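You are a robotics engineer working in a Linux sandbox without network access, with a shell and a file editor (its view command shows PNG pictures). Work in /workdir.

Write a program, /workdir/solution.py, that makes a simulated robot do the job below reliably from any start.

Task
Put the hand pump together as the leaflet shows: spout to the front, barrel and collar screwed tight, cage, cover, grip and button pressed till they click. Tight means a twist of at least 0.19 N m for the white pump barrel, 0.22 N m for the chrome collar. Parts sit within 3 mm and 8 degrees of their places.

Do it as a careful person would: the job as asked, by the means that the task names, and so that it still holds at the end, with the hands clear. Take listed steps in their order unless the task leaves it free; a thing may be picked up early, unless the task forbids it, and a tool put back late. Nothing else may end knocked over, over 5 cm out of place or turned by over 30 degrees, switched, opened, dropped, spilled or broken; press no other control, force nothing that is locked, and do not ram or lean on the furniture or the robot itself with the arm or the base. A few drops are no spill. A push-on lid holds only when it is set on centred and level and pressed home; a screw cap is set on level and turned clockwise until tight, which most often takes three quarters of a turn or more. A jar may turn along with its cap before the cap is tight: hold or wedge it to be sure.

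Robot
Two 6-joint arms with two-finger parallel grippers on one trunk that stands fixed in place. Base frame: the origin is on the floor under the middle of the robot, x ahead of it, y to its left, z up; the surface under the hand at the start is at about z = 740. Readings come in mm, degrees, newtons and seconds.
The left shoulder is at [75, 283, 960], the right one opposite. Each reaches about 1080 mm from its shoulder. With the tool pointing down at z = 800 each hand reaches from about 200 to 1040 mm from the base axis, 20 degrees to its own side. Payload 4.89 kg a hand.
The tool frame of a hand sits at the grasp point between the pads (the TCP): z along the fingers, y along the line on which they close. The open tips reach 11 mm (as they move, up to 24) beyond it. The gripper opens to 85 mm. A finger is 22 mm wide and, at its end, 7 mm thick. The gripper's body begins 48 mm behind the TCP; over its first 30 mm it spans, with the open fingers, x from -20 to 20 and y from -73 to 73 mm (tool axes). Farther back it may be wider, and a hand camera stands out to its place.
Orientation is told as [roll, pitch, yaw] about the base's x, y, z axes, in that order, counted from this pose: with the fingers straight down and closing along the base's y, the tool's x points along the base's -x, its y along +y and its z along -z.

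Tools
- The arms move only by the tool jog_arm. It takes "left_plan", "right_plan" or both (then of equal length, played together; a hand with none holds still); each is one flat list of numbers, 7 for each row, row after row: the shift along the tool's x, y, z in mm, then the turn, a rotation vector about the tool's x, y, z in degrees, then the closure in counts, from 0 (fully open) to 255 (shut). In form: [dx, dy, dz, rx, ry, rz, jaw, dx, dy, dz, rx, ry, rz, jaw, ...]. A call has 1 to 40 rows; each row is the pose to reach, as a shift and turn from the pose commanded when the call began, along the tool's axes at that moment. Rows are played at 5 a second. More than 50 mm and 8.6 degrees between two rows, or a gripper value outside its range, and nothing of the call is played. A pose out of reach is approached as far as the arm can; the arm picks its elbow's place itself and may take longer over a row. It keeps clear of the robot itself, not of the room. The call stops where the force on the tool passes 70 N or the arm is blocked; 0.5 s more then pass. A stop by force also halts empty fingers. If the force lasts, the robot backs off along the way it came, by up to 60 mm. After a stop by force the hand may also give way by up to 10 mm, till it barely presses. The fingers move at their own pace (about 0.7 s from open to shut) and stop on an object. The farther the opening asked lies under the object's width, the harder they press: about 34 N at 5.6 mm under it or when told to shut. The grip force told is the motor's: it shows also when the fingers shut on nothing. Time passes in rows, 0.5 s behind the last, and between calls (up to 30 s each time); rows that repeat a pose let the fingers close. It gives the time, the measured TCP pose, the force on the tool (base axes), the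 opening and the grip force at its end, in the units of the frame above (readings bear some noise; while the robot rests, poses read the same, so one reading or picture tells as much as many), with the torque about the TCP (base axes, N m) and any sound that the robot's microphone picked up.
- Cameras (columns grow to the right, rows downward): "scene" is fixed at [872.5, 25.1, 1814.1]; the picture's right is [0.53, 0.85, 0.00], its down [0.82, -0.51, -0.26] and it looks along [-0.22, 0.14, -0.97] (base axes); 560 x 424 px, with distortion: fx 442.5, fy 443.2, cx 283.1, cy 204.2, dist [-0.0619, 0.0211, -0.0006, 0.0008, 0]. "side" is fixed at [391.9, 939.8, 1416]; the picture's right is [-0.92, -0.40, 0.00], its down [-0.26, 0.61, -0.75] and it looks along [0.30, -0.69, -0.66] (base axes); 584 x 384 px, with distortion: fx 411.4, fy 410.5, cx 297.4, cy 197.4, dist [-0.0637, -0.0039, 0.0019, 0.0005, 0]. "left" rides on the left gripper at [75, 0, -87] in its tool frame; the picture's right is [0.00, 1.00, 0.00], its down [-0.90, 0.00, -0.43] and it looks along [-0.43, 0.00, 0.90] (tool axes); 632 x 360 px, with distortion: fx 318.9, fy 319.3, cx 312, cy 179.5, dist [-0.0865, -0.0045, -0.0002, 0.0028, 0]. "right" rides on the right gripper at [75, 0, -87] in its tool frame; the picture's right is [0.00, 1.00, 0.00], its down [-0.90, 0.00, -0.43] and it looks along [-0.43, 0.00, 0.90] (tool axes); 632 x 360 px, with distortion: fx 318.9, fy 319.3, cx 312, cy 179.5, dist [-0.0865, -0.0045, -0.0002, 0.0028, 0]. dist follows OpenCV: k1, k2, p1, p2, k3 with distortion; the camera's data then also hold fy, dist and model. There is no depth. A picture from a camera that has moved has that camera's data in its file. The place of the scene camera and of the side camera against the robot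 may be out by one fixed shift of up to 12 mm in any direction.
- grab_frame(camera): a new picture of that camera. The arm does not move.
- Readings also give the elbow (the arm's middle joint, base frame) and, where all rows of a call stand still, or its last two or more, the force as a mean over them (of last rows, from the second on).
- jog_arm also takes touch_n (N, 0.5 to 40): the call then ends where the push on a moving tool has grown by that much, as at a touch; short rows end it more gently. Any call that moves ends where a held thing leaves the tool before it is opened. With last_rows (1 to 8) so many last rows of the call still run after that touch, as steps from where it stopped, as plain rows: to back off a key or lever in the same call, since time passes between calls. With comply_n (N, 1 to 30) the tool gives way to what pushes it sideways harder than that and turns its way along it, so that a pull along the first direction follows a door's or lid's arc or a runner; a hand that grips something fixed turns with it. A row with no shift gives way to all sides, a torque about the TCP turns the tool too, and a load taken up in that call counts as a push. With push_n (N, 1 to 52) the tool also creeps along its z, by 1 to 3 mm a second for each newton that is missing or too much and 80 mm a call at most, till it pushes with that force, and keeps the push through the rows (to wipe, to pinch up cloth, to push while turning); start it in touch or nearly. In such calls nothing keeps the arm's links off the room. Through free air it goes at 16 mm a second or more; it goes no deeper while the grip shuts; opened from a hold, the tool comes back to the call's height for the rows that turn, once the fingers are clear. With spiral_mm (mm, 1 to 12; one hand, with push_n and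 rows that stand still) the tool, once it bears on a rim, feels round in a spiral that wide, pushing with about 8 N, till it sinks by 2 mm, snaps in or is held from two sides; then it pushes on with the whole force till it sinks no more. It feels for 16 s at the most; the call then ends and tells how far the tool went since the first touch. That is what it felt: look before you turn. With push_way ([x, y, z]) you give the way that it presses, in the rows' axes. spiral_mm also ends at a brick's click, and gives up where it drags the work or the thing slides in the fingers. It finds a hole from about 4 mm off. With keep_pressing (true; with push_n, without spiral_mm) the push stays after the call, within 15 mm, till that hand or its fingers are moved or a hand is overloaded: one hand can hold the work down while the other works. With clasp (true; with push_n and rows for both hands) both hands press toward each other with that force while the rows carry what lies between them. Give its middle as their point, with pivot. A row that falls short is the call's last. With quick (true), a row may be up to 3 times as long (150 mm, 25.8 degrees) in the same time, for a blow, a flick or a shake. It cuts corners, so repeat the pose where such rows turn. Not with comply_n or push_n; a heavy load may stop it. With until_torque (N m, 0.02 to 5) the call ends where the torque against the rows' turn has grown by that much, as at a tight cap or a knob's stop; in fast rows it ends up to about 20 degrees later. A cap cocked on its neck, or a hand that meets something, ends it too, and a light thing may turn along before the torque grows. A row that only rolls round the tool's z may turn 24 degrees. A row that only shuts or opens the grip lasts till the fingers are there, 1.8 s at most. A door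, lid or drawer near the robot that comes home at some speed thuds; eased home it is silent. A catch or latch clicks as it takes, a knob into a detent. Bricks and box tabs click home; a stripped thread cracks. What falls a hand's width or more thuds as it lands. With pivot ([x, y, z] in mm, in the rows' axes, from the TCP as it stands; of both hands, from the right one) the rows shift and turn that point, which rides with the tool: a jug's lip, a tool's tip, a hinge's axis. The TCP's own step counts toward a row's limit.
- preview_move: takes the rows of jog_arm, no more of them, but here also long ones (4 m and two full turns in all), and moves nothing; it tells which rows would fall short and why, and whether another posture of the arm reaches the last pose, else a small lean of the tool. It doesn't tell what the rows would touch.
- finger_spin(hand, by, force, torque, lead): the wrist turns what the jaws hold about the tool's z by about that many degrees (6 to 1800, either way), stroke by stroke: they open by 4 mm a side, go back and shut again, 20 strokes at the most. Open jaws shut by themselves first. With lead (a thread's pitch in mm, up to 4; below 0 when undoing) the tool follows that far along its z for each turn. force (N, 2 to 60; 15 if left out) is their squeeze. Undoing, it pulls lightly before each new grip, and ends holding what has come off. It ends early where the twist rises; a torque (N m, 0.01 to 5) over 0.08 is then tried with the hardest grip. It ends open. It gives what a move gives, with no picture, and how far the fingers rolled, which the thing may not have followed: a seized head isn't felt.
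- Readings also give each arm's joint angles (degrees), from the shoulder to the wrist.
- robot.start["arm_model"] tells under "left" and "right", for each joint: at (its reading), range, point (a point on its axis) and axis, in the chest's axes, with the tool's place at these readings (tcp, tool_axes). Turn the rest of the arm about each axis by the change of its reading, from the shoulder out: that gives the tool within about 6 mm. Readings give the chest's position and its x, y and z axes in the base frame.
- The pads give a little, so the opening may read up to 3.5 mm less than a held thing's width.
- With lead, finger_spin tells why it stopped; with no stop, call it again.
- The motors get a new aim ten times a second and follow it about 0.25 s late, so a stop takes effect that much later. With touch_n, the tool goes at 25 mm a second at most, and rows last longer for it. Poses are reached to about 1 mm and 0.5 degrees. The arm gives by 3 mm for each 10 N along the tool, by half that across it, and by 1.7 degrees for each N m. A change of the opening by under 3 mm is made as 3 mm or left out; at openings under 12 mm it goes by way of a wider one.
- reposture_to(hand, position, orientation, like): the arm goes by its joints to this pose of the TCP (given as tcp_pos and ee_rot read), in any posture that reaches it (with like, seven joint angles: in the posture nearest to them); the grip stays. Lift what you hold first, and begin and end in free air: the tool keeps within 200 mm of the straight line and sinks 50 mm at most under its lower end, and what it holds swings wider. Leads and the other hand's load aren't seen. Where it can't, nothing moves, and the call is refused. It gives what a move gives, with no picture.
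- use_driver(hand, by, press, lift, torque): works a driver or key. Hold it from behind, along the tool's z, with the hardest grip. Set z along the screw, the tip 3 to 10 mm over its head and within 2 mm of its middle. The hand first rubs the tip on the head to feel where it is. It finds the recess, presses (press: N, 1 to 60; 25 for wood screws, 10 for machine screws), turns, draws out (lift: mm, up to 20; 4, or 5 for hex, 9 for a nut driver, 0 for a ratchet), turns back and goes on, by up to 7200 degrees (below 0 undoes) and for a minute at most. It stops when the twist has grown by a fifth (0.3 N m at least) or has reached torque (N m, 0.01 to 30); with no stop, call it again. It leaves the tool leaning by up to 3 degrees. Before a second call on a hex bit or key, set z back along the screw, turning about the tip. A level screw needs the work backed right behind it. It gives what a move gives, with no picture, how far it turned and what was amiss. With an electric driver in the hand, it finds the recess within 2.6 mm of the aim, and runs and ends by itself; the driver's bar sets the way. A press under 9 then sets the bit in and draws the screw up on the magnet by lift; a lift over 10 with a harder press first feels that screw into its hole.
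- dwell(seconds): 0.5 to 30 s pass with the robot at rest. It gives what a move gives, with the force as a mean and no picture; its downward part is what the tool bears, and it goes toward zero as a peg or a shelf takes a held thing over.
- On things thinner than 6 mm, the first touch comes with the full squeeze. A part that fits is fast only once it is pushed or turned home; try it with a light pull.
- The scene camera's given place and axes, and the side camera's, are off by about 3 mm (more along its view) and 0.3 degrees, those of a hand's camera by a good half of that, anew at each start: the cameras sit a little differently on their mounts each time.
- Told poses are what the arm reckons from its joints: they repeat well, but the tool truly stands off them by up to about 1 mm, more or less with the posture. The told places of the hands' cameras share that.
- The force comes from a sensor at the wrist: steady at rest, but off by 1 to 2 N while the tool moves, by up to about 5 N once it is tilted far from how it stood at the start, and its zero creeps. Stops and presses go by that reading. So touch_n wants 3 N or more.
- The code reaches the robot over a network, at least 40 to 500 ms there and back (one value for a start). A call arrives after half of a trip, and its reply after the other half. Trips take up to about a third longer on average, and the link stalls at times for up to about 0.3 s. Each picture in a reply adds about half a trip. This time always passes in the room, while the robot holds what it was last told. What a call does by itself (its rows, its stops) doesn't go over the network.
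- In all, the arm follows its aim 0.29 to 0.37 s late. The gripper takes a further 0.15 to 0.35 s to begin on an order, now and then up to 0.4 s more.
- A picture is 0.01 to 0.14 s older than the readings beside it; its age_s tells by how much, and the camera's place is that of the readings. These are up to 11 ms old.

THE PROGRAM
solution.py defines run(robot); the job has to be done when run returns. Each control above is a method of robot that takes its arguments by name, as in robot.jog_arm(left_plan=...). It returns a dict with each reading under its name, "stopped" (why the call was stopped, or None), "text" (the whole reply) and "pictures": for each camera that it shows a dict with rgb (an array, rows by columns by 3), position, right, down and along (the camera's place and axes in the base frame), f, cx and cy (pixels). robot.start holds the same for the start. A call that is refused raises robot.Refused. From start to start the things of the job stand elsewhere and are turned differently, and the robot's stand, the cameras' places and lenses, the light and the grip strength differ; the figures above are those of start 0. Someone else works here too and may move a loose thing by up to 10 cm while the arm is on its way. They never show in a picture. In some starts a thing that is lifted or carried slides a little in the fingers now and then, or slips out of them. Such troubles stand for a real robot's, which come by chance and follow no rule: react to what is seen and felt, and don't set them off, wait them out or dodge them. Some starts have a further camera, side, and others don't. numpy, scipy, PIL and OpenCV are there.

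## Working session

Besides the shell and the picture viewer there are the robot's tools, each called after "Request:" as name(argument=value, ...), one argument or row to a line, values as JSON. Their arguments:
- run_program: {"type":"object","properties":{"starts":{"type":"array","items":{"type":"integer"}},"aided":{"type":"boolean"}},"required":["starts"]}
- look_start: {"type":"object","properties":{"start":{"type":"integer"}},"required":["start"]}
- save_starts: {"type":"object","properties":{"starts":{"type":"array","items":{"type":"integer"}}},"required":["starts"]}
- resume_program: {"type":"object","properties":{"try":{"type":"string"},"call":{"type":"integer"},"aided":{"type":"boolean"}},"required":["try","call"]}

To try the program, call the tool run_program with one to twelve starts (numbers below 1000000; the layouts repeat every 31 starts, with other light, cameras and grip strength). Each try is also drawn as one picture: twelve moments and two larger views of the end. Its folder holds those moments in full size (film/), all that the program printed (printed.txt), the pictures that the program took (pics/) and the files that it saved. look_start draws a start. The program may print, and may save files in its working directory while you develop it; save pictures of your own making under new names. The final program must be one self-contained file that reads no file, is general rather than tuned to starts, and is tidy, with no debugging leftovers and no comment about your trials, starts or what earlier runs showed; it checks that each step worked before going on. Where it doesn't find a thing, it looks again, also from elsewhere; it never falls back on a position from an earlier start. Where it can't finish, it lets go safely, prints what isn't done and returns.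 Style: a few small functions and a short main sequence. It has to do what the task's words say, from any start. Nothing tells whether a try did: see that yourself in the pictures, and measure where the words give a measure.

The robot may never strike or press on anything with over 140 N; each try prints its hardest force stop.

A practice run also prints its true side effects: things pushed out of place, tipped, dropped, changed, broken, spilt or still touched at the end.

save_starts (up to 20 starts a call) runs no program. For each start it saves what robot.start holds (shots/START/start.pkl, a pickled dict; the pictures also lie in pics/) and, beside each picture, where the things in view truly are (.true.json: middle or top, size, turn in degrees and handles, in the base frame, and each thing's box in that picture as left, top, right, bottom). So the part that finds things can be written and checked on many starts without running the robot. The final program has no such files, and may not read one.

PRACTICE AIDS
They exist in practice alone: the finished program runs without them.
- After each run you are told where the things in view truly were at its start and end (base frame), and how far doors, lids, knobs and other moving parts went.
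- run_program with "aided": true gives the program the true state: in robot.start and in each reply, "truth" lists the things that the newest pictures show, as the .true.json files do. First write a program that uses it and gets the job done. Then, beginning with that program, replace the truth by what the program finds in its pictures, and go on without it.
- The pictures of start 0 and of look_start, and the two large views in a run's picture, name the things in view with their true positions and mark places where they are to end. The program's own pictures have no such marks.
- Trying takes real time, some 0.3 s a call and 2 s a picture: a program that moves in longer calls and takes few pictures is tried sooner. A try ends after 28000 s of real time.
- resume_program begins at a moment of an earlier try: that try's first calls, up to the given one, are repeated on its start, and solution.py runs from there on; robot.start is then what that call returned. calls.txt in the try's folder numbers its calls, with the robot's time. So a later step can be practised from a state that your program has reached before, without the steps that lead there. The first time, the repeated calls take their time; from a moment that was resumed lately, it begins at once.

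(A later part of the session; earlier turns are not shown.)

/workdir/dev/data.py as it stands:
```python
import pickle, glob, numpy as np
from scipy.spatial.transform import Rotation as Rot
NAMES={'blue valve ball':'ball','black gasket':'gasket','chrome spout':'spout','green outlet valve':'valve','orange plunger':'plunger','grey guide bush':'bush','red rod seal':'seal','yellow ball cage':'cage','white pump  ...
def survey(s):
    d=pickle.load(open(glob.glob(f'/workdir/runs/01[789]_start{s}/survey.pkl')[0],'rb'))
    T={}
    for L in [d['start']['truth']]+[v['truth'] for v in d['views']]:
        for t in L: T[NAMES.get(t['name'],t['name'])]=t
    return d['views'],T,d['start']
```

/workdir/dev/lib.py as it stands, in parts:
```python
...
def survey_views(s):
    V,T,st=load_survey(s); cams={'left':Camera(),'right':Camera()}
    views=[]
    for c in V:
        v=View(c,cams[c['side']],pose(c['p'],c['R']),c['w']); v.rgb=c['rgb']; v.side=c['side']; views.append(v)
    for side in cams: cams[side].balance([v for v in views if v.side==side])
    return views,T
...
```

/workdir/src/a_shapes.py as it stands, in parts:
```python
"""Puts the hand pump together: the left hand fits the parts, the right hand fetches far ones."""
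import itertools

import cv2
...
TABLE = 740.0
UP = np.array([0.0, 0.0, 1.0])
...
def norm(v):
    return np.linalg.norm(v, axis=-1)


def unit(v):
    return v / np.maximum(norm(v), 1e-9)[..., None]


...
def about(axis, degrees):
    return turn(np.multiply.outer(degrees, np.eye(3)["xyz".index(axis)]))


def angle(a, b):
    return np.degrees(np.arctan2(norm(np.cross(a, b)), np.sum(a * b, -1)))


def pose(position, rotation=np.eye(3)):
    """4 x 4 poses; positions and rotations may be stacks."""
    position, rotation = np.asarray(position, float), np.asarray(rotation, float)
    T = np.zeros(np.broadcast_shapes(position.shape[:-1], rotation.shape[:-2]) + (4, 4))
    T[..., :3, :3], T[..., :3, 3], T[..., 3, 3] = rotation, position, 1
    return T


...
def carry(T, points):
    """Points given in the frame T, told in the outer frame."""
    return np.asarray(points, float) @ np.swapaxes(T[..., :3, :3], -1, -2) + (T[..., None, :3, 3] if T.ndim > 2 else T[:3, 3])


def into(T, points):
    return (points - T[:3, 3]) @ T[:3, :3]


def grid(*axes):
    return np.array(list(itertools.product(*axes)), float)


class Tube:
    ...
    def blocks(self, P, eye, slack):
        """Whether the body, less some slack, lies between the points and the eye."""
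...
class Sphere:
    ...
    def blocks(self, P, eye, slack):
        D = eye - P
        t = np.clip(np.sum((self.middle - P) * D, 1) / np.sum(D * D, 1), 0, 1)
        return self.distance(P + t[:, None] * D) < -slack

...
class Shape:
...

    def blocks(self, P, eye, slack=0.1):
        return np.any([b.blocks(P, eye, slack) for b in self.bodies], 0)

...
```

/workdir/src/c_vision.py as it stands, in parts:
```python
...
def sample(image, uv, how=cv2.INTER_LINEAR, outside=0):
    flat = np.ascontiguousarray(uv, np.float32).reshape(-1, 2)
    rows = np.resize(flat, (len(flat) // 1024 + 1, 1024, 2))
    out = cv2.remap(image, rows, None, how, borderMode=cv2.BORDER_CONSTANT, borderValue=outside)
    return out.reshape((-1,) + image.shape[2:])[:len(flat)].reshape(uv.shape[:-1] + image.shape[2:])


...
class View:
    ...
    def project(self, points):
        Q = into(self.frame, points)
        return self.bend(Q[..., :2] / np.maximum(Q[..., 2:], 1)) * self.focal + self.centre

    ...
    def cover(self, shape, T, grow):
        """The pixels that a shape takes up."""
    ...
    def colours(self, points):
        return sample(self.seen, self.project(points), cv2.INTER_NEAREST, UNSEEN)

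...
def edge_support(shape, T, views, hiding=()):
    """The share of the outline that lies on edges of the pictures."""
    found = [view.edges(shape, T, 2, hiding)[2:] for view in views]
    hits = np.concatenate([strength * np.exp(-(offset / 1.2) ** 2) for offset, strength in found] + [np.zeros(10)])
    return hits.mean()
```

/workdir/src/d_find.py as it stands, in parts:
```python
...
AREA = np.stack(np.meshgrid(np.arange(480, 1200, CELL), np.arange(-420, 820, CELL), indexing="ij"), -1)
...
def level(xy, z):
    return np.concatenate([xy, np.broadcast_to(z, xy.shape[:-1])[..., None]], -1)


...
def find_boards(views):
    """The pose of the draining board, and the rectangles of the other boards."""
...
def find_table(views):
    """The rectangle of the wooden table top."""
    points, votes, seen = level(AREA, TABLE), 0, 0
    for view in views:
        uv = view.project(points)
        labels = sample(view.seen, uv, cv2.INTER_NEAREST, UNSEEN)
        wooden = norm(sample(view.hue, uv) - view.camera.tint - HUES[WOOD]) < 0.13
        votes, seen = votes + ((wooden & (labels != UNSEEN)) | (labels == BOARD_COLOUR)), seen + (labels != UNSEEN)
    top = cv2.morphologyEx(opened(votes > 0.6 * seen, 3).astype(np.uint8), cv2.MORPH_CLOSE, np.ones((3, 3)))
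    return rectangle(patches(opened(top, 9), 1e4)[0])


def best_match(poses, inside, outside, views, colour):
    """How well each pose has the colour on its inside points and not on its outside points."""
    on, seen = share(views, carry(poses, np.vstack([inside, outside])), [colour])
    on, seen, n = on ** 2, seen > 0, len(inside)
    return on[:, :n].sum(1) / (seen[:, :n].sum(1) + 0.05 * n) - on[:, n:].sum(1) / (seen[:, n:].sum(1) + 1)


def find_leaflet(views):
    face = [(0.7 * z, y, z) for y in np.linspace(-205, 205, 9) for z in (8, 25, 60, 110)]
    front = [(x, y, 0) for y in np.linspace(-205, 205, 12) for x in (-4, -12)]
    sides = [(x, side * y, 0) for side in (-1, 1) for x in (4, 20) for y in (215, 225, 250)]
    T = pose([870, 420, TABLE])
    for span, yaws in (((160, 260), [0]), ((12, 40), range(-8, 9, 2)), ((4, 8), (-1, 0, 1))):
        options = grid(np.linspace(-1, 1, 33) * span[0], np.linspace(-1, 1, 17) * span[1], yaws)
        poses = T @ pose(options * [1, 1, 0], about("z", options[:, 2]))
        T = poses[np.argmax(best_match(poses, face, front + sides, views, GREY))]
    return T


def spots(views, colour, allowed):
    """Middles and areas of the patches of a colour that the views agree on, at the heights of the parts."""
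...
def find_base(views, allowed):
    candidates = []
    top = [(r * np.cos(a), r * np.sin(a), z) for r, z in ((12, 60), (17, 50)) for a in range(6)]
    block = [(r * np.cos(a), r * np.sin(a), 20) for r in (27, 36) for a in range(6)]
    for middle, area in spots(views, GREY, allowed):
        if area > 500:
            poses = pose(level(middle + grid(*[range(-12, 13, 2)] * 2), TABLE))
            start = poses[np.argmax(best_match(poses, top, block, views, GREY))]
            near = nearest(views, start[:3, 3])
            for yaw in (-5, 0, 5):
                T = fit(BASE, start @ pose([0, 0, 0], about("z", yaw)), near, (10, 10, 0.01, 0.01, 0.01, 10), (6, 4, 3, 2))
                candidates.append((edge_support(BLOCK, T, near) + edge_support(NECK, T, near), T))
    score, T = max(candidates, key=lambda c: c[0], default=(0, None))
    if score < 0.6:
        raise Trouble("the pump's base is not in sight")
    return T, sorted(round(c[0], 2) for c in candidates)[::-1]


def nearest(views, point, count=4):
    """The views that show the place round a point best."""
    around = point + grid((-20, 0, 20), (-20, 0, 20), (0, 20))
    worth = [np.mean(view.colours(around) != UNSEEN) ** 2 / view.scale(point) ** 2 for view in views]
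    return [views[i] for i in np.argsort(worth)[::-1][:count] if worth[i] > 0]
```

View /tmp/s.png

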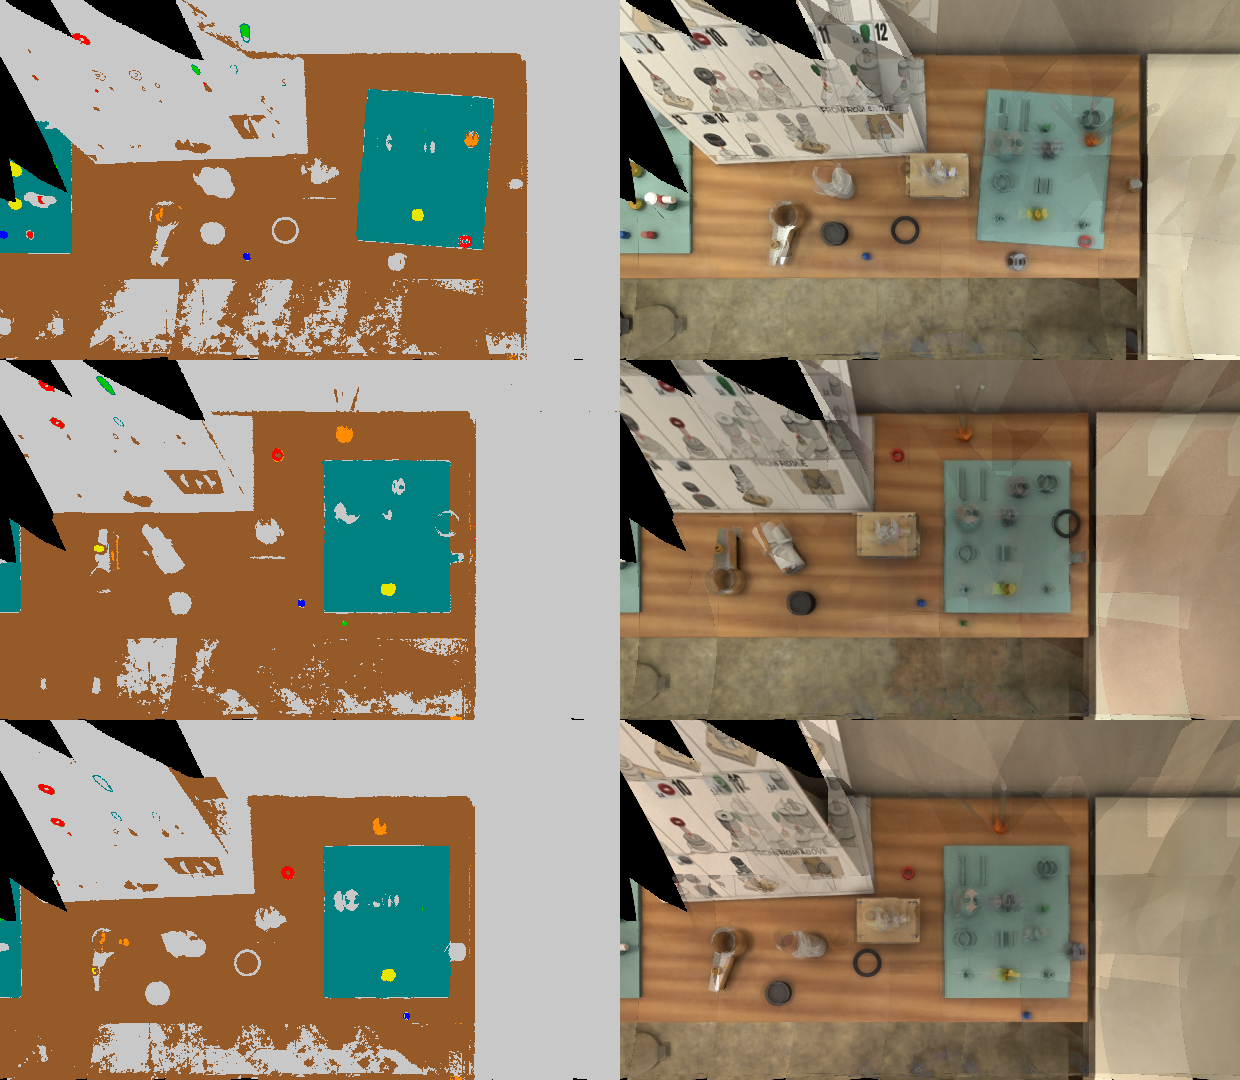

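```bash
cd /workdir/src; python3 - <<'E'
s=open('d_find.py').read()
s=s.replace("""        wooden = norm(sample(view.hue, uv) - view.camera.tint - HUES[WOOD]) < 0.13
        votes, seen = votes + ((wooden & (labels != UNSEEN)) | (labels == BOARD_COLOUR)), seen + (labels != UNSEEN)
""","""        wooden = (labels == WOOD) & (sample(view.hue, uv)[..., 0] - view.camera.tint[0] > 0.41)
        votes, seen = votes + (wooden | (labels == BOARD_COLOUR)), seen + (labels != UNSEEN)
""")
s=s.replace("""    sides = [(x, side * y, 0) for side in (-1, 1) for x in (4, 20) for y in (215, 225, 250)]
""","""    sides = [(x, y, 0) for x in (4, 20) for y in (215, 225)] + [(x, -y, 0) for x in (10, 40, 80) for y in (215, 225, 250)]
""")
s=s.replace("(((160, 260), [0]), ((12, 40), range(-8, 9, 2)), ((4, 8), (-1, 0, 1)))","(((160, 260), range(-6, 7, 3)), ((12, 40), range(-4, 5, 2)), ((4, 8), (-1, 0, 1)))")
s=s.replace("    return T, sorted(round(c[0], 2) for c in candidates)[::-1]\n","    return T\n")
s+='''

@functools.lru_cache(None)
def filling(shape):
    """Points spread through and round a shape, and their distances from it."""
    step = float(np.clip(shape.radius / 14, 1.2, 3.5))
    points = grid(*[np.arange(a - 6, b + 6, step) for a, b in zip(shape.corners.min(0), shape.corners.max(0))])
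    return points, shape.distance(points)


def probes(shape, up):
    """Points of a shape that show from above, and points just beside it."""
    points, distance = filling(shape)
    inside, outside = points[(distance < -0.5) & (distance > -3)], points[(distance > 2.5) & (distance < 5.5)]
    inside = inside[~shape.blocks(inside + 3 * up, 1e4 * up, -0.5)]
    outside = outside[~shape.blocks(outside - 200 * up, 1e4 * up, -2) & (outside @ up > np.percentile(inside @ up, 10) - 3)]
    return [points[np.random.default_rng(0).permutation(len(points))[:40]] for points in (inside, outside)]


def attitudes(part):
    """The ways in which a part can rest on a level top, as stacks of rotations that differ in yaw only."""
    yaws = about("z", np.arange(0, 360, 15.0))
    if part is SPOUT:
        return [yaws, yaws @ about("x", 180.0)]
    if part in (BALL, GASKET, SEAL):
        return [yaws[:1]]
    lying = {BARREL: (99.0, 80.0), PLUNGER: (94.7,)}.get(part, (90.0,))
    standing = [yaws[:1]] + [yaws[:1] @ about("x", 180.0)] * (part is not BUTTON)
    return standing + [yaws[::2] @ about("y", tilt) for tilt in lying]


def foot_drop(shape, R):
    """How far the lowest point of a turned shape lies under its origin."""
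    return -np.min(shape.corners @ R[2])


def likeness(part, T, views):
    """How much a part at a pose looks like what the views show there."""
    inside, outside = probes(part.coloured, T[2, :3])
    shades = []
    for view in views:
        points, around = carry(T, inside), level(T[:2, 3] + unit(grid((-1, 1), (-1, 0, 1))) * (part.shape.radius + 22), TABLE + 4)
        around = np.vstack([around + [x, y, 0] for x, y in grid((-8, 0, 8), (-8, 0, 8))])
        on, ground = view.colours(points) == part.colour, view.colours(around)
        if on.sum() > 3 and np.sum(ground <= WOOD) > 3:
            light = sample(view.light, view.project(around)) + 0.27 * (ground == WOOD)
            shades.append(np.median(sample(view.light, view.project(points[on]))) - np.median(light[ground <= WOOD]))
    shade = np.median(shades) if shades else np.mean(part.shade)
    amiss = max(part.shade[0] - shade, shade - part.shade[1], 0)
    filled = best_match(T[None], inside, outside, views, part.colour)[0]
    LOG[:] = edge_support(part.shape, T, views), filled, shade
    return LOG[0] + 0.5 * filled - amiss


LOG = [0, 0, 0]


def guesses(part, middle, views, ground):
    """Rough poses of a part that fit the patch of its colour round a point, best first."""
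    shape, found = part.coloured, []
    offsets = grid(*[np.linspace(-1, 1, 7) * (0.35 * shape.radius + 2)] * 2)
    for rotations in attitudes(part):
        inside, outside = probes(shape, rotations[0, 2])
        places = np.vstack([level(middle + offsets, ground(middle) + lift + foot_drop(part.shape, rotations[0])) for lift in (0, 6)])
        poses = pose(places - (rotations @ shape.middle * [1, 1, 0])[:, None], rotations[:, None])
        scores = best_match(poses.reshape(-1, 4, 4), inside, outside, views, part.colour).reshape(len(rotations), -1)
        found += [(row.max(), options[row.argmax()]) for row, options in zip(scores, poses)]
    found.sort(key=lambda guess: -guess[0])
    return [(score, T) for score, T in found[:5] if score > max(found[0][0] - 0.15, 0.3)]


def candidates(parts, views, allowed, ground):
    """Scored poses of the parts, wherever the views show a patch of their colour."""
    found = []
    for colour in {part.colour for part in parts}:
        for middle, area in spots(views, colour, allowed):
            near = nearest(views, level(middle, TABLE + 10))
            for part in [part for part in parts if part.colour == colour]:
                for _, T in guesses(part, middle, near, ground):
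                    T = fit(part.shape, T, near, (4, 4, 3, 8, 8, 10))
                    found.append((likeness(part, T, near), part, T, list(LOG)))
    return sorted(found, key=lambda candidate: -candidate[0])


def overlap(part, T, other, U):
    points, distance = filling(part.shape)
    return other.shape.distance(into(U, carry(T, points[distance < 0][::7]))).min() < -1.5


def assign(found):
    """Gives each part its best pose that no better candidate has taken."""
    chosen = {}
    for score, part, T, log in found:
        if score > 0.4 and part not in chosen and not any(overlap(part, T, other, U[0]) for other, U in chosen.items()):
            chosen[part] = T, score, log
    return chosen
'''
open('d_find.py','w').write(s)
s=open('a_shapes.py').read().replace("import itertools\n","import functools\nimport itertools\n"); open('a_shapes.py','w').write(s)
E
cat > ../dev/ev_survey.py <<'E'
import sys; sys.path[:0]=['/workdir/dev']
from lib import *
for s in (range(int(sys.argv[1]),31,2) if len(sys.argv)==2 else map(int,sys.argv[2:])):
    t0=time.time(); views,T=survey_views(s)
    board,others=find_boards(views); table,half=find_table(views); leaf=find_leaflet(views)
    for v in views: v.seen[v.cover(LEAFLET,leaf,4)]=UNSEEN
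    allowed=np.all(abs(into(table,level(AREA,TABLE))[...,:2])<half+2,-1)
    for o,h in others: allowed&=AREA[...,1]<o[1,3]-h[1]-3
    base=find_base(views,allowed)
    for v in views: v.seen[v.cover(BASE,base,2)]=UNSEEN
    ground=lambda xy: TABLE+8*(BOARD.distance(into(board,level(xy,TABLE+4)))<0)
    F=candidates(PARTS,views,allowed,ground); C=assign(F)
    lt=T.get('leaflet'); lc=carry(leaf,[96.5,0,0]); out=[]
    for p in PARTS:
        t=T[p.name]
        if p not in C: out.append(f'{p.name} MISSING'); continue
        U,sc,log=C[p]; e=carry(U,p.shape.middle)-t['centre']; tilt=angle(U[:3,2],UP)
        rival=max([f[0] for f in F if f[1] is p and norm(f[2][:2,3]-U[:2,3])>60]+[f[0] for f in F if f[1] is not p and overlap(p,U,f[1],f[2])]+[0])
        print('#',s,p.name,*np.round([*e,tilt-t['tilt'],sc,*log,rival],2))
        if norm(e)>3.5 or (abs(tilt-t['tilt'])>10 and p is not BALL) or rival>sc-.1: out.append(f"{p.name} e{e.round()} tilt {tilt:.0f}/{t['tilt']} sc {sc:.2f}/{rival:.2f}")
    print(s,'leaf',np.r_[lc[:2]-lt['centre'][:2]].round(0),round(2*half[0]),round(time.time()-t0),'s',out)
E
cat > ../dev/par.sh <<'E'
#!/bin/bash
export OMP_NUM_THREADS=1 OPENBLAS_NUM_THREADS=1
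python3 "$@" 0 > /tmp/o0 2>&1 & python3 "$@" 1 > /tmp/o1 2>&1; wait; cat /tmp/o0 /tmp/o1 > /tmp/o; grep -v '^#' /tmp/o | sort -n | cut -c1-330
E
chmod +x ../dev/par.sh; ../dev/par.sh ../dev/ev_survey.py
```

```text
                                  ~~~^^^^^^^^^
                                  ~~~^^^^^^^^^
                       out=out,
                       out=out,
                       quantiles=q,
                       quantiles=q,
                       weights=wgt)
                       weights=wgt)
                    func=_quantile_ureduce_func,
                    func=_quantile_ureduce_func,
                    method=method)
                    method=method)
                    overwrite_input=overwrite_input,
                    overwrite_input=overwrite_input,
        a, q, axis, out, overwrite_input, method, keepdims, weights)
        a, q, axis, out, overwrite_input, method, keepdims, weights)
    ...<2 lines>...
    ...<2 lines>...
    ...<5 lines>...
    ...<5 lines>...
    F=candidates(PARTS,views,allowed,ground); C=assign(F)
    F=candidates(PARTS,views,allowed,ground); C=assign(F)
    r = func(a, **kwargs)
    r = func(a, **kwargs)
    result = _quantile(arr,
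    result = _quantile(arr,
    return _quantile_unchecked(
    return _quantile_unchecked(
    return _ureduce(a,
    return _ureduce(a,
    slices_having_nans = np.isnan(arr[-1, ...])
    slices_having_nans = np.isnan(arr[-1, ...])
  File "/workdir/src/../dev/ev_survey.py", line 12, in <module>
  File "/workdir/src/../dev/ev_survey.py", line 12, in <module>
  File "<string>", line 538, in probes
  File "<string>", line 538, in probes
  File "<string>", line 561, in likeness
  File "<string>", line 561, in likeness
  File "<string>", line 603, in candidates
  File "<string>", line 603, in candidates
IndexError: index -1 is out of bounds for axis 0 with size 0
IndexError: index -1 is out of bounds for axis 0 with size 0
Traceback (most recent call last):
Traceback (most recent call last):
```

```bash
cd /workdir/src; python3 - <<'E'
s=open('d_find.py').read()
a=s.index("@functools.lru_cache(None)"); b=s.index("def attitudes")
s=s[:a]+'''def probes(shape, up):
    """Points of a shape that show from above, and points just beside it."""
    points, normals = shape.skin
    inside = points[(normals @ up > 0.6) & ~shape.blocks(points, 1e4 * up)]
    outside = (points + 4 * normals)[(abs(normals @ up) < 0.5) & (points @ up > np.percentile(inside @ up, 10) - 5)]
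    return inside[:40], outside[~shape.blocks(outside - 200 * up, 1e4 * up, -2)][:40]


'''+s[b:]
s=s.replace('''    points, distance = filling(part.shape)
    return other.shape.distance(into(U, carry(T, points[distance < 0][::7]))).min() < -1.5''','''    return other.shape.distance(into(U, carry(T, part.shape.skin[0]))).min() < -1''')
open('d_find.py','w').write(s)
s=open('a_shapes.py').read()
s=s.replace('''    def blocks(self, P, eye, slack=0.1):
''','''    @functools.cached_property
    def skin(self):
        """Points spread at random over the surface, and the normals there."""
        P = np.random.default_rng(0).uniform(self.corners.min(0) - 1, self.corners.max(0) + 1, (30000, 3))
        P = P[abs(self.distance(P) - 0.4) < 0.3][:900]
        normals = unit(np.stack([self.distance(P + 0.01 * axis) - self.distance(P) for axis in np.eye(3)], 1))
        return P - self.distance(P)[:, None] * normals, normals

    def blocks(self, P, eye, slack=0.1):
''')
open('a_shapes.py','w').write(s)
E
sed -i 's/| sort -n |/| sort -n -u |/' ../dev/par.sh; ../dev/par.sh ../dev/ev_survey.py
```

```text
Still running in the background as job /tmp/bash_jobs.1000/c8f9279eb1fc (pid 3386).
```

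```bash
cd /workdir; ls; ls src dev; cat /tmp/bash_jobs.1000/c8f9279eb1fc/rc 2>/dev/null; ps aux | grep ev_survey | head; wc -l /tmp/o0 /tmp/o1
```

```text
dev
pics
runs
shots
solution.py
src
start0
dev:
base0.py
cal0.pkl
data.py
ev_survey.py
fit0.py
lib.py
over.py
par.sh
quick.py
survey_test.py
truth.py
viz.py

src:
a_shapes.py
b_models.py
c_vision.py
d_find.py
agent     3390  0.0  0.1   5260  4196 ?        S    21:48   0:00 /bin/bash ../dev/par.sh ../dev/ev_survey.py
agent     3533  0.0  0.0   4320  2636 ?        S    21:58   0:00 grep ev_survey
  110 /tmp/o0
  200 /tmp/o1
  310 total
```

```bash
cd /workdir; cat src/a_shapes.py src/b_models.py
```

```text
"""Puts the hand pump together: the left hand fits the parts, the right hand fetches far ones."""
import functools
import itertools

import cv2
import numpy as np
from scipy.spatial import ConvexHull
from scipy.spatial.transform import Rotation

TABLE = 740.0
UP = np.array([0.0, 0.0, 1.0])
DOWN = np.diag([-1.0, 1.0, -1.0])


class Trouble(Exception):
    """A step did not work."""


# ---------------------------------------------------------------- geometry

def norm(v):
    return np.linalg.norm(v, axis=-1)


def unit(v):
    return v / np.maximum(norm(v), 1e-9)[..., None]


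def turn(degrees):
    """Rotation matrices of rotation vectors."""
    degrees = np.array(degrees, float)
    return Rotation.from_rotvec(degrees.reshape(-1, 3), degrees=True).as_matrix().reshape(degrees.shape + (3,))


def about(axis, degrees):
    return turn(np.multiply.outer(degrees, np.eye(3)["xyz".index(axis)]))


def angle(a, b):
    return np.degrees(np.arctan2(norm(np.cross(a, b)), np.sum(a * b, -1)))


def pose(position, rotation=np.eye(3)):
    """4 x 4 poses; positions and rotations may be stacks."""
    position, rotation = np.asarray(position, float), np.asarray(rotation, float)
    T = np.zeros(np.broadcast_shapes(position.shape[:-1], rotation.shape[:-2]) + (4, 4))
    T[..., :3, :3], T[..., :3, 3], T[..., 3, 3] = rotation, position, 1
    return T


def shifted(T, by):
    return pose(T[..., :3, 3] + by, T[..., :3, :3])


def carry(T, points):
    """Points given in the frame T, told in the outer frame."""
    return np.asarray(points, float) @ np.swapaxes(T[..., :3, :3], -1, -2) + (T[..., None, :3, 3] if T.ndim > 2 else T[:3, 3])


def into(T, points):
    return (points - T[:3, 3]) @ T[:3, :3]


def grid(*axes):
    return np.array(list(itertools.product(*axes)), float)


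class Tube:
    """A hollow or solid cylinder along z."""

    def __init__(self, inner, outer, low, high, x=0.0):
        self.inner, self.outer, self.low, self.high = inner, outer, low, high
        self.origin = np.array([x, 0.0, 0.0])
        self.corners = np.vstack([self.circle(outer, z, 12)[0] for z in (low, high)])

    def circle(self, radius, z, count):
        a = np.arange(count) * 2 * np.pi / count
        return self.origin + np.c_[radius * np.cos(a), radius * np.sin(a), 0 * a + z], np.c_[-np.sin(a), np.cos(a), 0 * a]

    def rims(self):
        return [(self.origin[0], r, z) for r in (self.inner, self.outer) if r for z in (self.low, self.high)]

    def distance(self, P):
        r = np.hypot(P[..., 0] - self.origin[0], P[..., 1])
        side = np.maximum(r - self.outer, self.inner - r) if self.inner else r - self.outer
        end = np.maximum(P[..., 2] - self.high, self.low - P[..., 2])
        return np.hypot(np.maximum(side, 0), np.maximum(end, 0)) + np.minimum(np.maximum(side, end), 0)

    def blocks(self, P, eye, slack):
        """Whether the body, less some slack, lies between the points and the eye."""
        D, P = eye - P, P - self.origin
        ends = np.sort(np.subtract.outer([self.low + slack, self.high - slack], P[:, 2]) / (D[:, 2] + 1e-9), 0)
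        first, last = np.maximum(ends[0], 0), np.minimum(ends[1], 1)
        nearest = np.clip(-np.sum(P[:, :2] * D[:, :2], 1) / (np.sum(D[:, :2] ** 2, 1) + 1e-9), first, last)
        r = [norm(P[:, :2] + t[:, None] * D[:, :2]) for t in (nearest, first, last)]
        return (first < last) & (r[0] < self.outer - slack) & (np.maximum(r[1], r[2]) > self.inner + slack * bool(self.inner))

    def outline(self, eye, step, joints):
        lines = [self.circle(r, z, int(2 * np.pi * r / step) + 4) for x, r, z in self.rims() if (x, r, z) not in joints]
        x, y = (eye - self.origin)[:2]
        if np.hypot(x, y) > self.outer:
            z = np.arange(self.low + step / 2, self.high, step)
            for a in np.arctan2(y, x) + np.array([-1, 1]) * np.arccos(self.outer / np.hypot(x, y)):
                lines.append((self.origin + np.c_[0 * z + self.outer * np.cos(a), 0 * z + self.outer * np.sin(a), z], np.outer(0 * z + 1, UP)))
        return lines


class Sphere:
    def __init__(self, radius):
        self.radius, self.middle = radius, UP * radius
        self.corners = self.middle + radius * unit(grid((-1, 0, 1), (-1, 0, 1), (-1, 0, 1)))

    def rims(self):
        return []

    def distance(self, P):
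        return norm(P - self.middle) - self.radius

    def blocks(self, P, eye, slack):
        D = eye - P
        t = np.clip(np.sum((self.middle - P) * D, 1) / np.sum(D * D, 1), 0, 1)
        return self.distance(P + t[:, None] * D) < -slack

    def outline(self, eye, step, joints):
        sight, sine = unit(eye - self.middle), self.radius / norm(eye - self.middle)
        u = unit(np.cross(sight, [0.3, 0.5, 0.8]))
        a = np.arange(0, 2 * np.pi, step / self.radius)
        out = np.outer(np.cos(a), u) + np.outer(np.sin(a), np.cross(sight, u))
        return [(self.middle + self.radius * (sine * sight + np.sqrt(1 - sine ** 2) * out), np.cross(sight, out))]


class Hull:
    """The convex body round some corners."""

    def __init__(self, corners):
        self.corners = np.asarray(corners, float)
        hull = ConvexHull(self.corners)
        self.planes = np.unique(hull.equations.round(6), axis=0)
        self.edges = [self.corners[np.delete(hull.simplices[i], k)] for (i, k), j in np.ndenumerate(hull.neighbors)
                      if i < j and hull.equations[i, :3] @ hull.equations[j, :3] < 0.99]

    def rims(self):
        return []

    def distance(self, P):
        return np.max(P @ self.planes[:, :3].T + self.planes[:, 3], -1)

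    def blocks(self, P, eye, slack):
        rate = (eye - P) @ self.planes[:, :3].T + 1e-9
        t = -(P @ self.planes[:, :3].T + self.planes[:, 3] + slack) / rate
        return np.where(rate < 0, t, 0).max(1).clip(0) < np.where(rate > 0, t, 1).min(1).clip(None, 1)

    def outline(self, eye, step, joints):
        lines = []
        for a, b in self.edges:
            t = np.arange(step / 2, norm(b - a), step)
            lines.append((a + np.outer(t, unit(b - a)), np.outer(0 * t + 1, unit(b - a))))
        return lines


def box(xs, ys, zs):
    return Hull(grid(xs, ys, zs))


class Shape:
    """A rigid thing made of simple bodies."""

    def __init__(self, *bodies):
        self.bodies = bodies
        self.corners = np.vstack([b.corners for b in bodies])
        self.middle = (self.corners.min(0) + self.corners.max(0)) / 2
        self.radius = norm(self.corners - self.middle).max()
        self.height = self.corners[:, 2].max()
        rims = [rim for b in bodies for rim in b.rims()]
        self.joints = {rim for rim in rims if rims.count(rim) > 1}

    def distance(self, P):
        return np.min([b.distance(P) for b in self.bodies], 0)

    def skin(self):
        """Points spread at random over the surface, and the normals there."""
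        P = np.random.default_rng(0).uniform(self.corners.min(0) - 1, self.corners.max(0) + 1, (30000, 3))
        P = P[abs(self.distance(P) - 0.4) < 0.3][:900]
        normals = unit(np.stack([self.distance(P + 0.01 * axis) - self.distance(P) for axis in np.eye(3)], 1))
        return P - self.distance(P)[:, None] * normals, normals

    def blocks(self, P, eye, slack=0.1):
        return np.any([b.blocks(P, eye, slack) for b in self.bodies], 0)

    def outline(self, eye, step):
        """Points and directions of the edges that show from the eye."""
        P, T = map(np.vstack, zip(*[line for b in self.bodies for line in b.outline(eye, step, self.joints)]))
        shows = ~self.blocks(P, eye)
        return P[shows], T[shows]


# ---------------------------------------------------------------- the things of the job

BOARD_COLOUR, WOOD, GREY, BLUE, GREEN, YELLOW, ORANGE, RED, UNSEEN = range(9)
HUES = np.array([(0, 0), (0.5, -0.29), (0.22, 0.03), (-0.1, 0.5), (-0.3, -0.4), (0.33, -0.75), (0.82, -0.66), (0.95, -0.08)])


class Part:
    """A pump part. Its frame has the origin at its foot and z up, as it sits in the pump.

    shade: how light it is beside the board (natural logarithm, least and most).
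    hold: width, lowest and highest z of the stretch that the fingers take.
    seat: height of its foot over the table when it is home.
    """

    def __init__(self, name, colour, shade, hold, seat, *bodies):
        self.name, self.colour, self.shade, self.seat = name, colour, shade, seat
        self.width, self.low, self.high = hold
        self.shape = Shape(*bodies)
        self.coloured = Shape(*bodies[:1]) if colour == ORANGE else self.shape


ANY, BLACK, MATT, WHITE, CHROME = (-3, 3), (-3, -0.55), (-0.5, 0.25), (0.0, 3), (-0.5, 3)
SPOUT_SEAT = 55.0
BALL = Part("ball", BLUE, ANY, (16, 5, 11), 61, Sphere(8))
CAGE = Part("cage", YELLOW, ANY, (26, 0, 22), 60, Tube(9.5, 13, 0, 19), Tube(0, 13, 19, 22))
BARREL = Part("barrel", GREY, WHITE, (39.5, 47, 90), 50, Tube(14.5, 20, 0, 40), Tube(14.5, 27, 40, 45), Tube(14.5, 20, 45, 90))
GASKET = Part("gasket", GREY, BLACK, (9.5, 0, 4), 95, Tube(20.7, 28, 0, 4))
SPOUT = Part("spout", GREY, CHROME, (56, 0, 28), 99, Tube(21.5, 28, 0, 28), Tube(5, 7.5, 28, 36, SPOUT_SEAT),
             Hull([(x, side * y, z) for x, y, low in ((23.5, 15, 0), (97, 8.5, 0)) for side in (-1, 1) for z in (low, 28)]))
PLUNGER = Part("plunger", ORANGE, ANY, (12, 12, 98), 82, Tube(0, 13.3, 0, 10), Tube(0, 6, 10, 98))
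BUSH = Part("bush", GREY, MATT, (37, 6.5, 16), 133, Tube(6.6, 14.5, 0, 6.5), Tube(6.6, 18.5, 6.5, 16))
SEAL = Part("seal", RED, ANY, (25, 0, 5), 149, Tube(6.5, 12.5, 0, 5))
COLLAR = Part("collar", GREY, CHROME, (48, 0, 34), 127, Tube(20.5, 24, 0, 28), Tube(6.8, 24, 28, 34))
VALVE = Part("valve", GREEN, ANY, (13, 7, 18), 127, Tube(0, 4.3, 0, 7), Tube(0, 6.5, 7, 18))
COVER = Part("cover", GREY, CHROME, (24, 0, 23), 127, Tube(8, 12, 0, 20), Tube(0, 12, 20, 23))
GRIP = Part("grip", GREY, BLACK, (46.5, 0, 20), 168, Tube(6.3, 23.3, 0, 12), Tube(0, 23.3, 12, 15), Tube(16.5, 23.3, 15, 20))
BUTTON = Part("button", GREY, MATT, (32, 0, 14), 183, Tube(0, 16, 0, 14))
PARTS = (BALL, CAGE, BARREL, GASKET, SPOUT, PLUNGER, BUSH, SEAL, COLLAR, VALVE, COVER, GRIP, BUTTON)

BLOCK = Shape(box((-42, 42), (-60, 60), (0, 20)))
NECK = Shape(Tube(0, 20, 40, 50), Tube(0, 14, 50, 60), Tube(6.2, 9, 60, 64))
NUT = Shape(Hull([(23.1 * np.cos(a), 23.1 * np.sin(a), z) for a in np.arange(6) * np.pi / 3 for z in (20, 40)]),
            box((-6, 6), (-41, -20), (26, 38)))
BASE = Shape(*BLOCK.bodies, *NUT.bodies, *NECK.bodies)

BOARD = Shape(box((-150, 150), (-125, 125), (0, 8)))
NESTS = [(Shape(Tube(inner, outer, 8, top)), np.array([x, y, 0])) for x, y, inner, outer, top in
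         ((-105, -80, 4.5, 8, 16), (-105, 80, 4.5, 8, 16), (-35, 80, 14, 17.5, 16), (100, -80, 13.5, 17.5, 20))]
NESTS += [(Shape(box(xs, (y - 2.5, y + 2.5), (8, 16))), np.zeros(3)) for xs, ys in
          (((-50, -20), (-9, 9)), ((20, 50), (-13, 2.5)), ((70, 130), (45, 85))) for y in ys]
LEAFLET = Shape(Hull([(x, y, z) for x, z in ((0, 0), (0, 4), (187, 265), (193, 261), (193, 0)) for y in (-210, 210)]))


def tip_reach(width):
    """How far the finger tips stand beyond the TCP."""
    return np.sqrt(57.5 ** 2 - (width / 2 - 5.5) ** 2) - 33.2


def fingers(width):
    """The fingers and their links in the tool frame."""
    pad = [(11, 0, 0), (11, 7.5, 0), (11, 0, 38), (11, 7.5, 38)]
    back = [(8, 7, 6), (8, 10.5, 14), (8, 7, 38), (8, 13, 38)]
    link = [(19.5, 1, 39), (19.5, 12, 39), (14, 29, 46), (14, 31, 55), (19.5, 31, 90), (19.5, 7 - width / 2, 90)]
    return Shape(*[Hull([(i * x, side * (width / 2 + y), tip_reach(width) - behind) for x, y, behind in piece for i in (-1, 1)])
                   for piece in (pad, back, link) for side in (-1, 1)])
```

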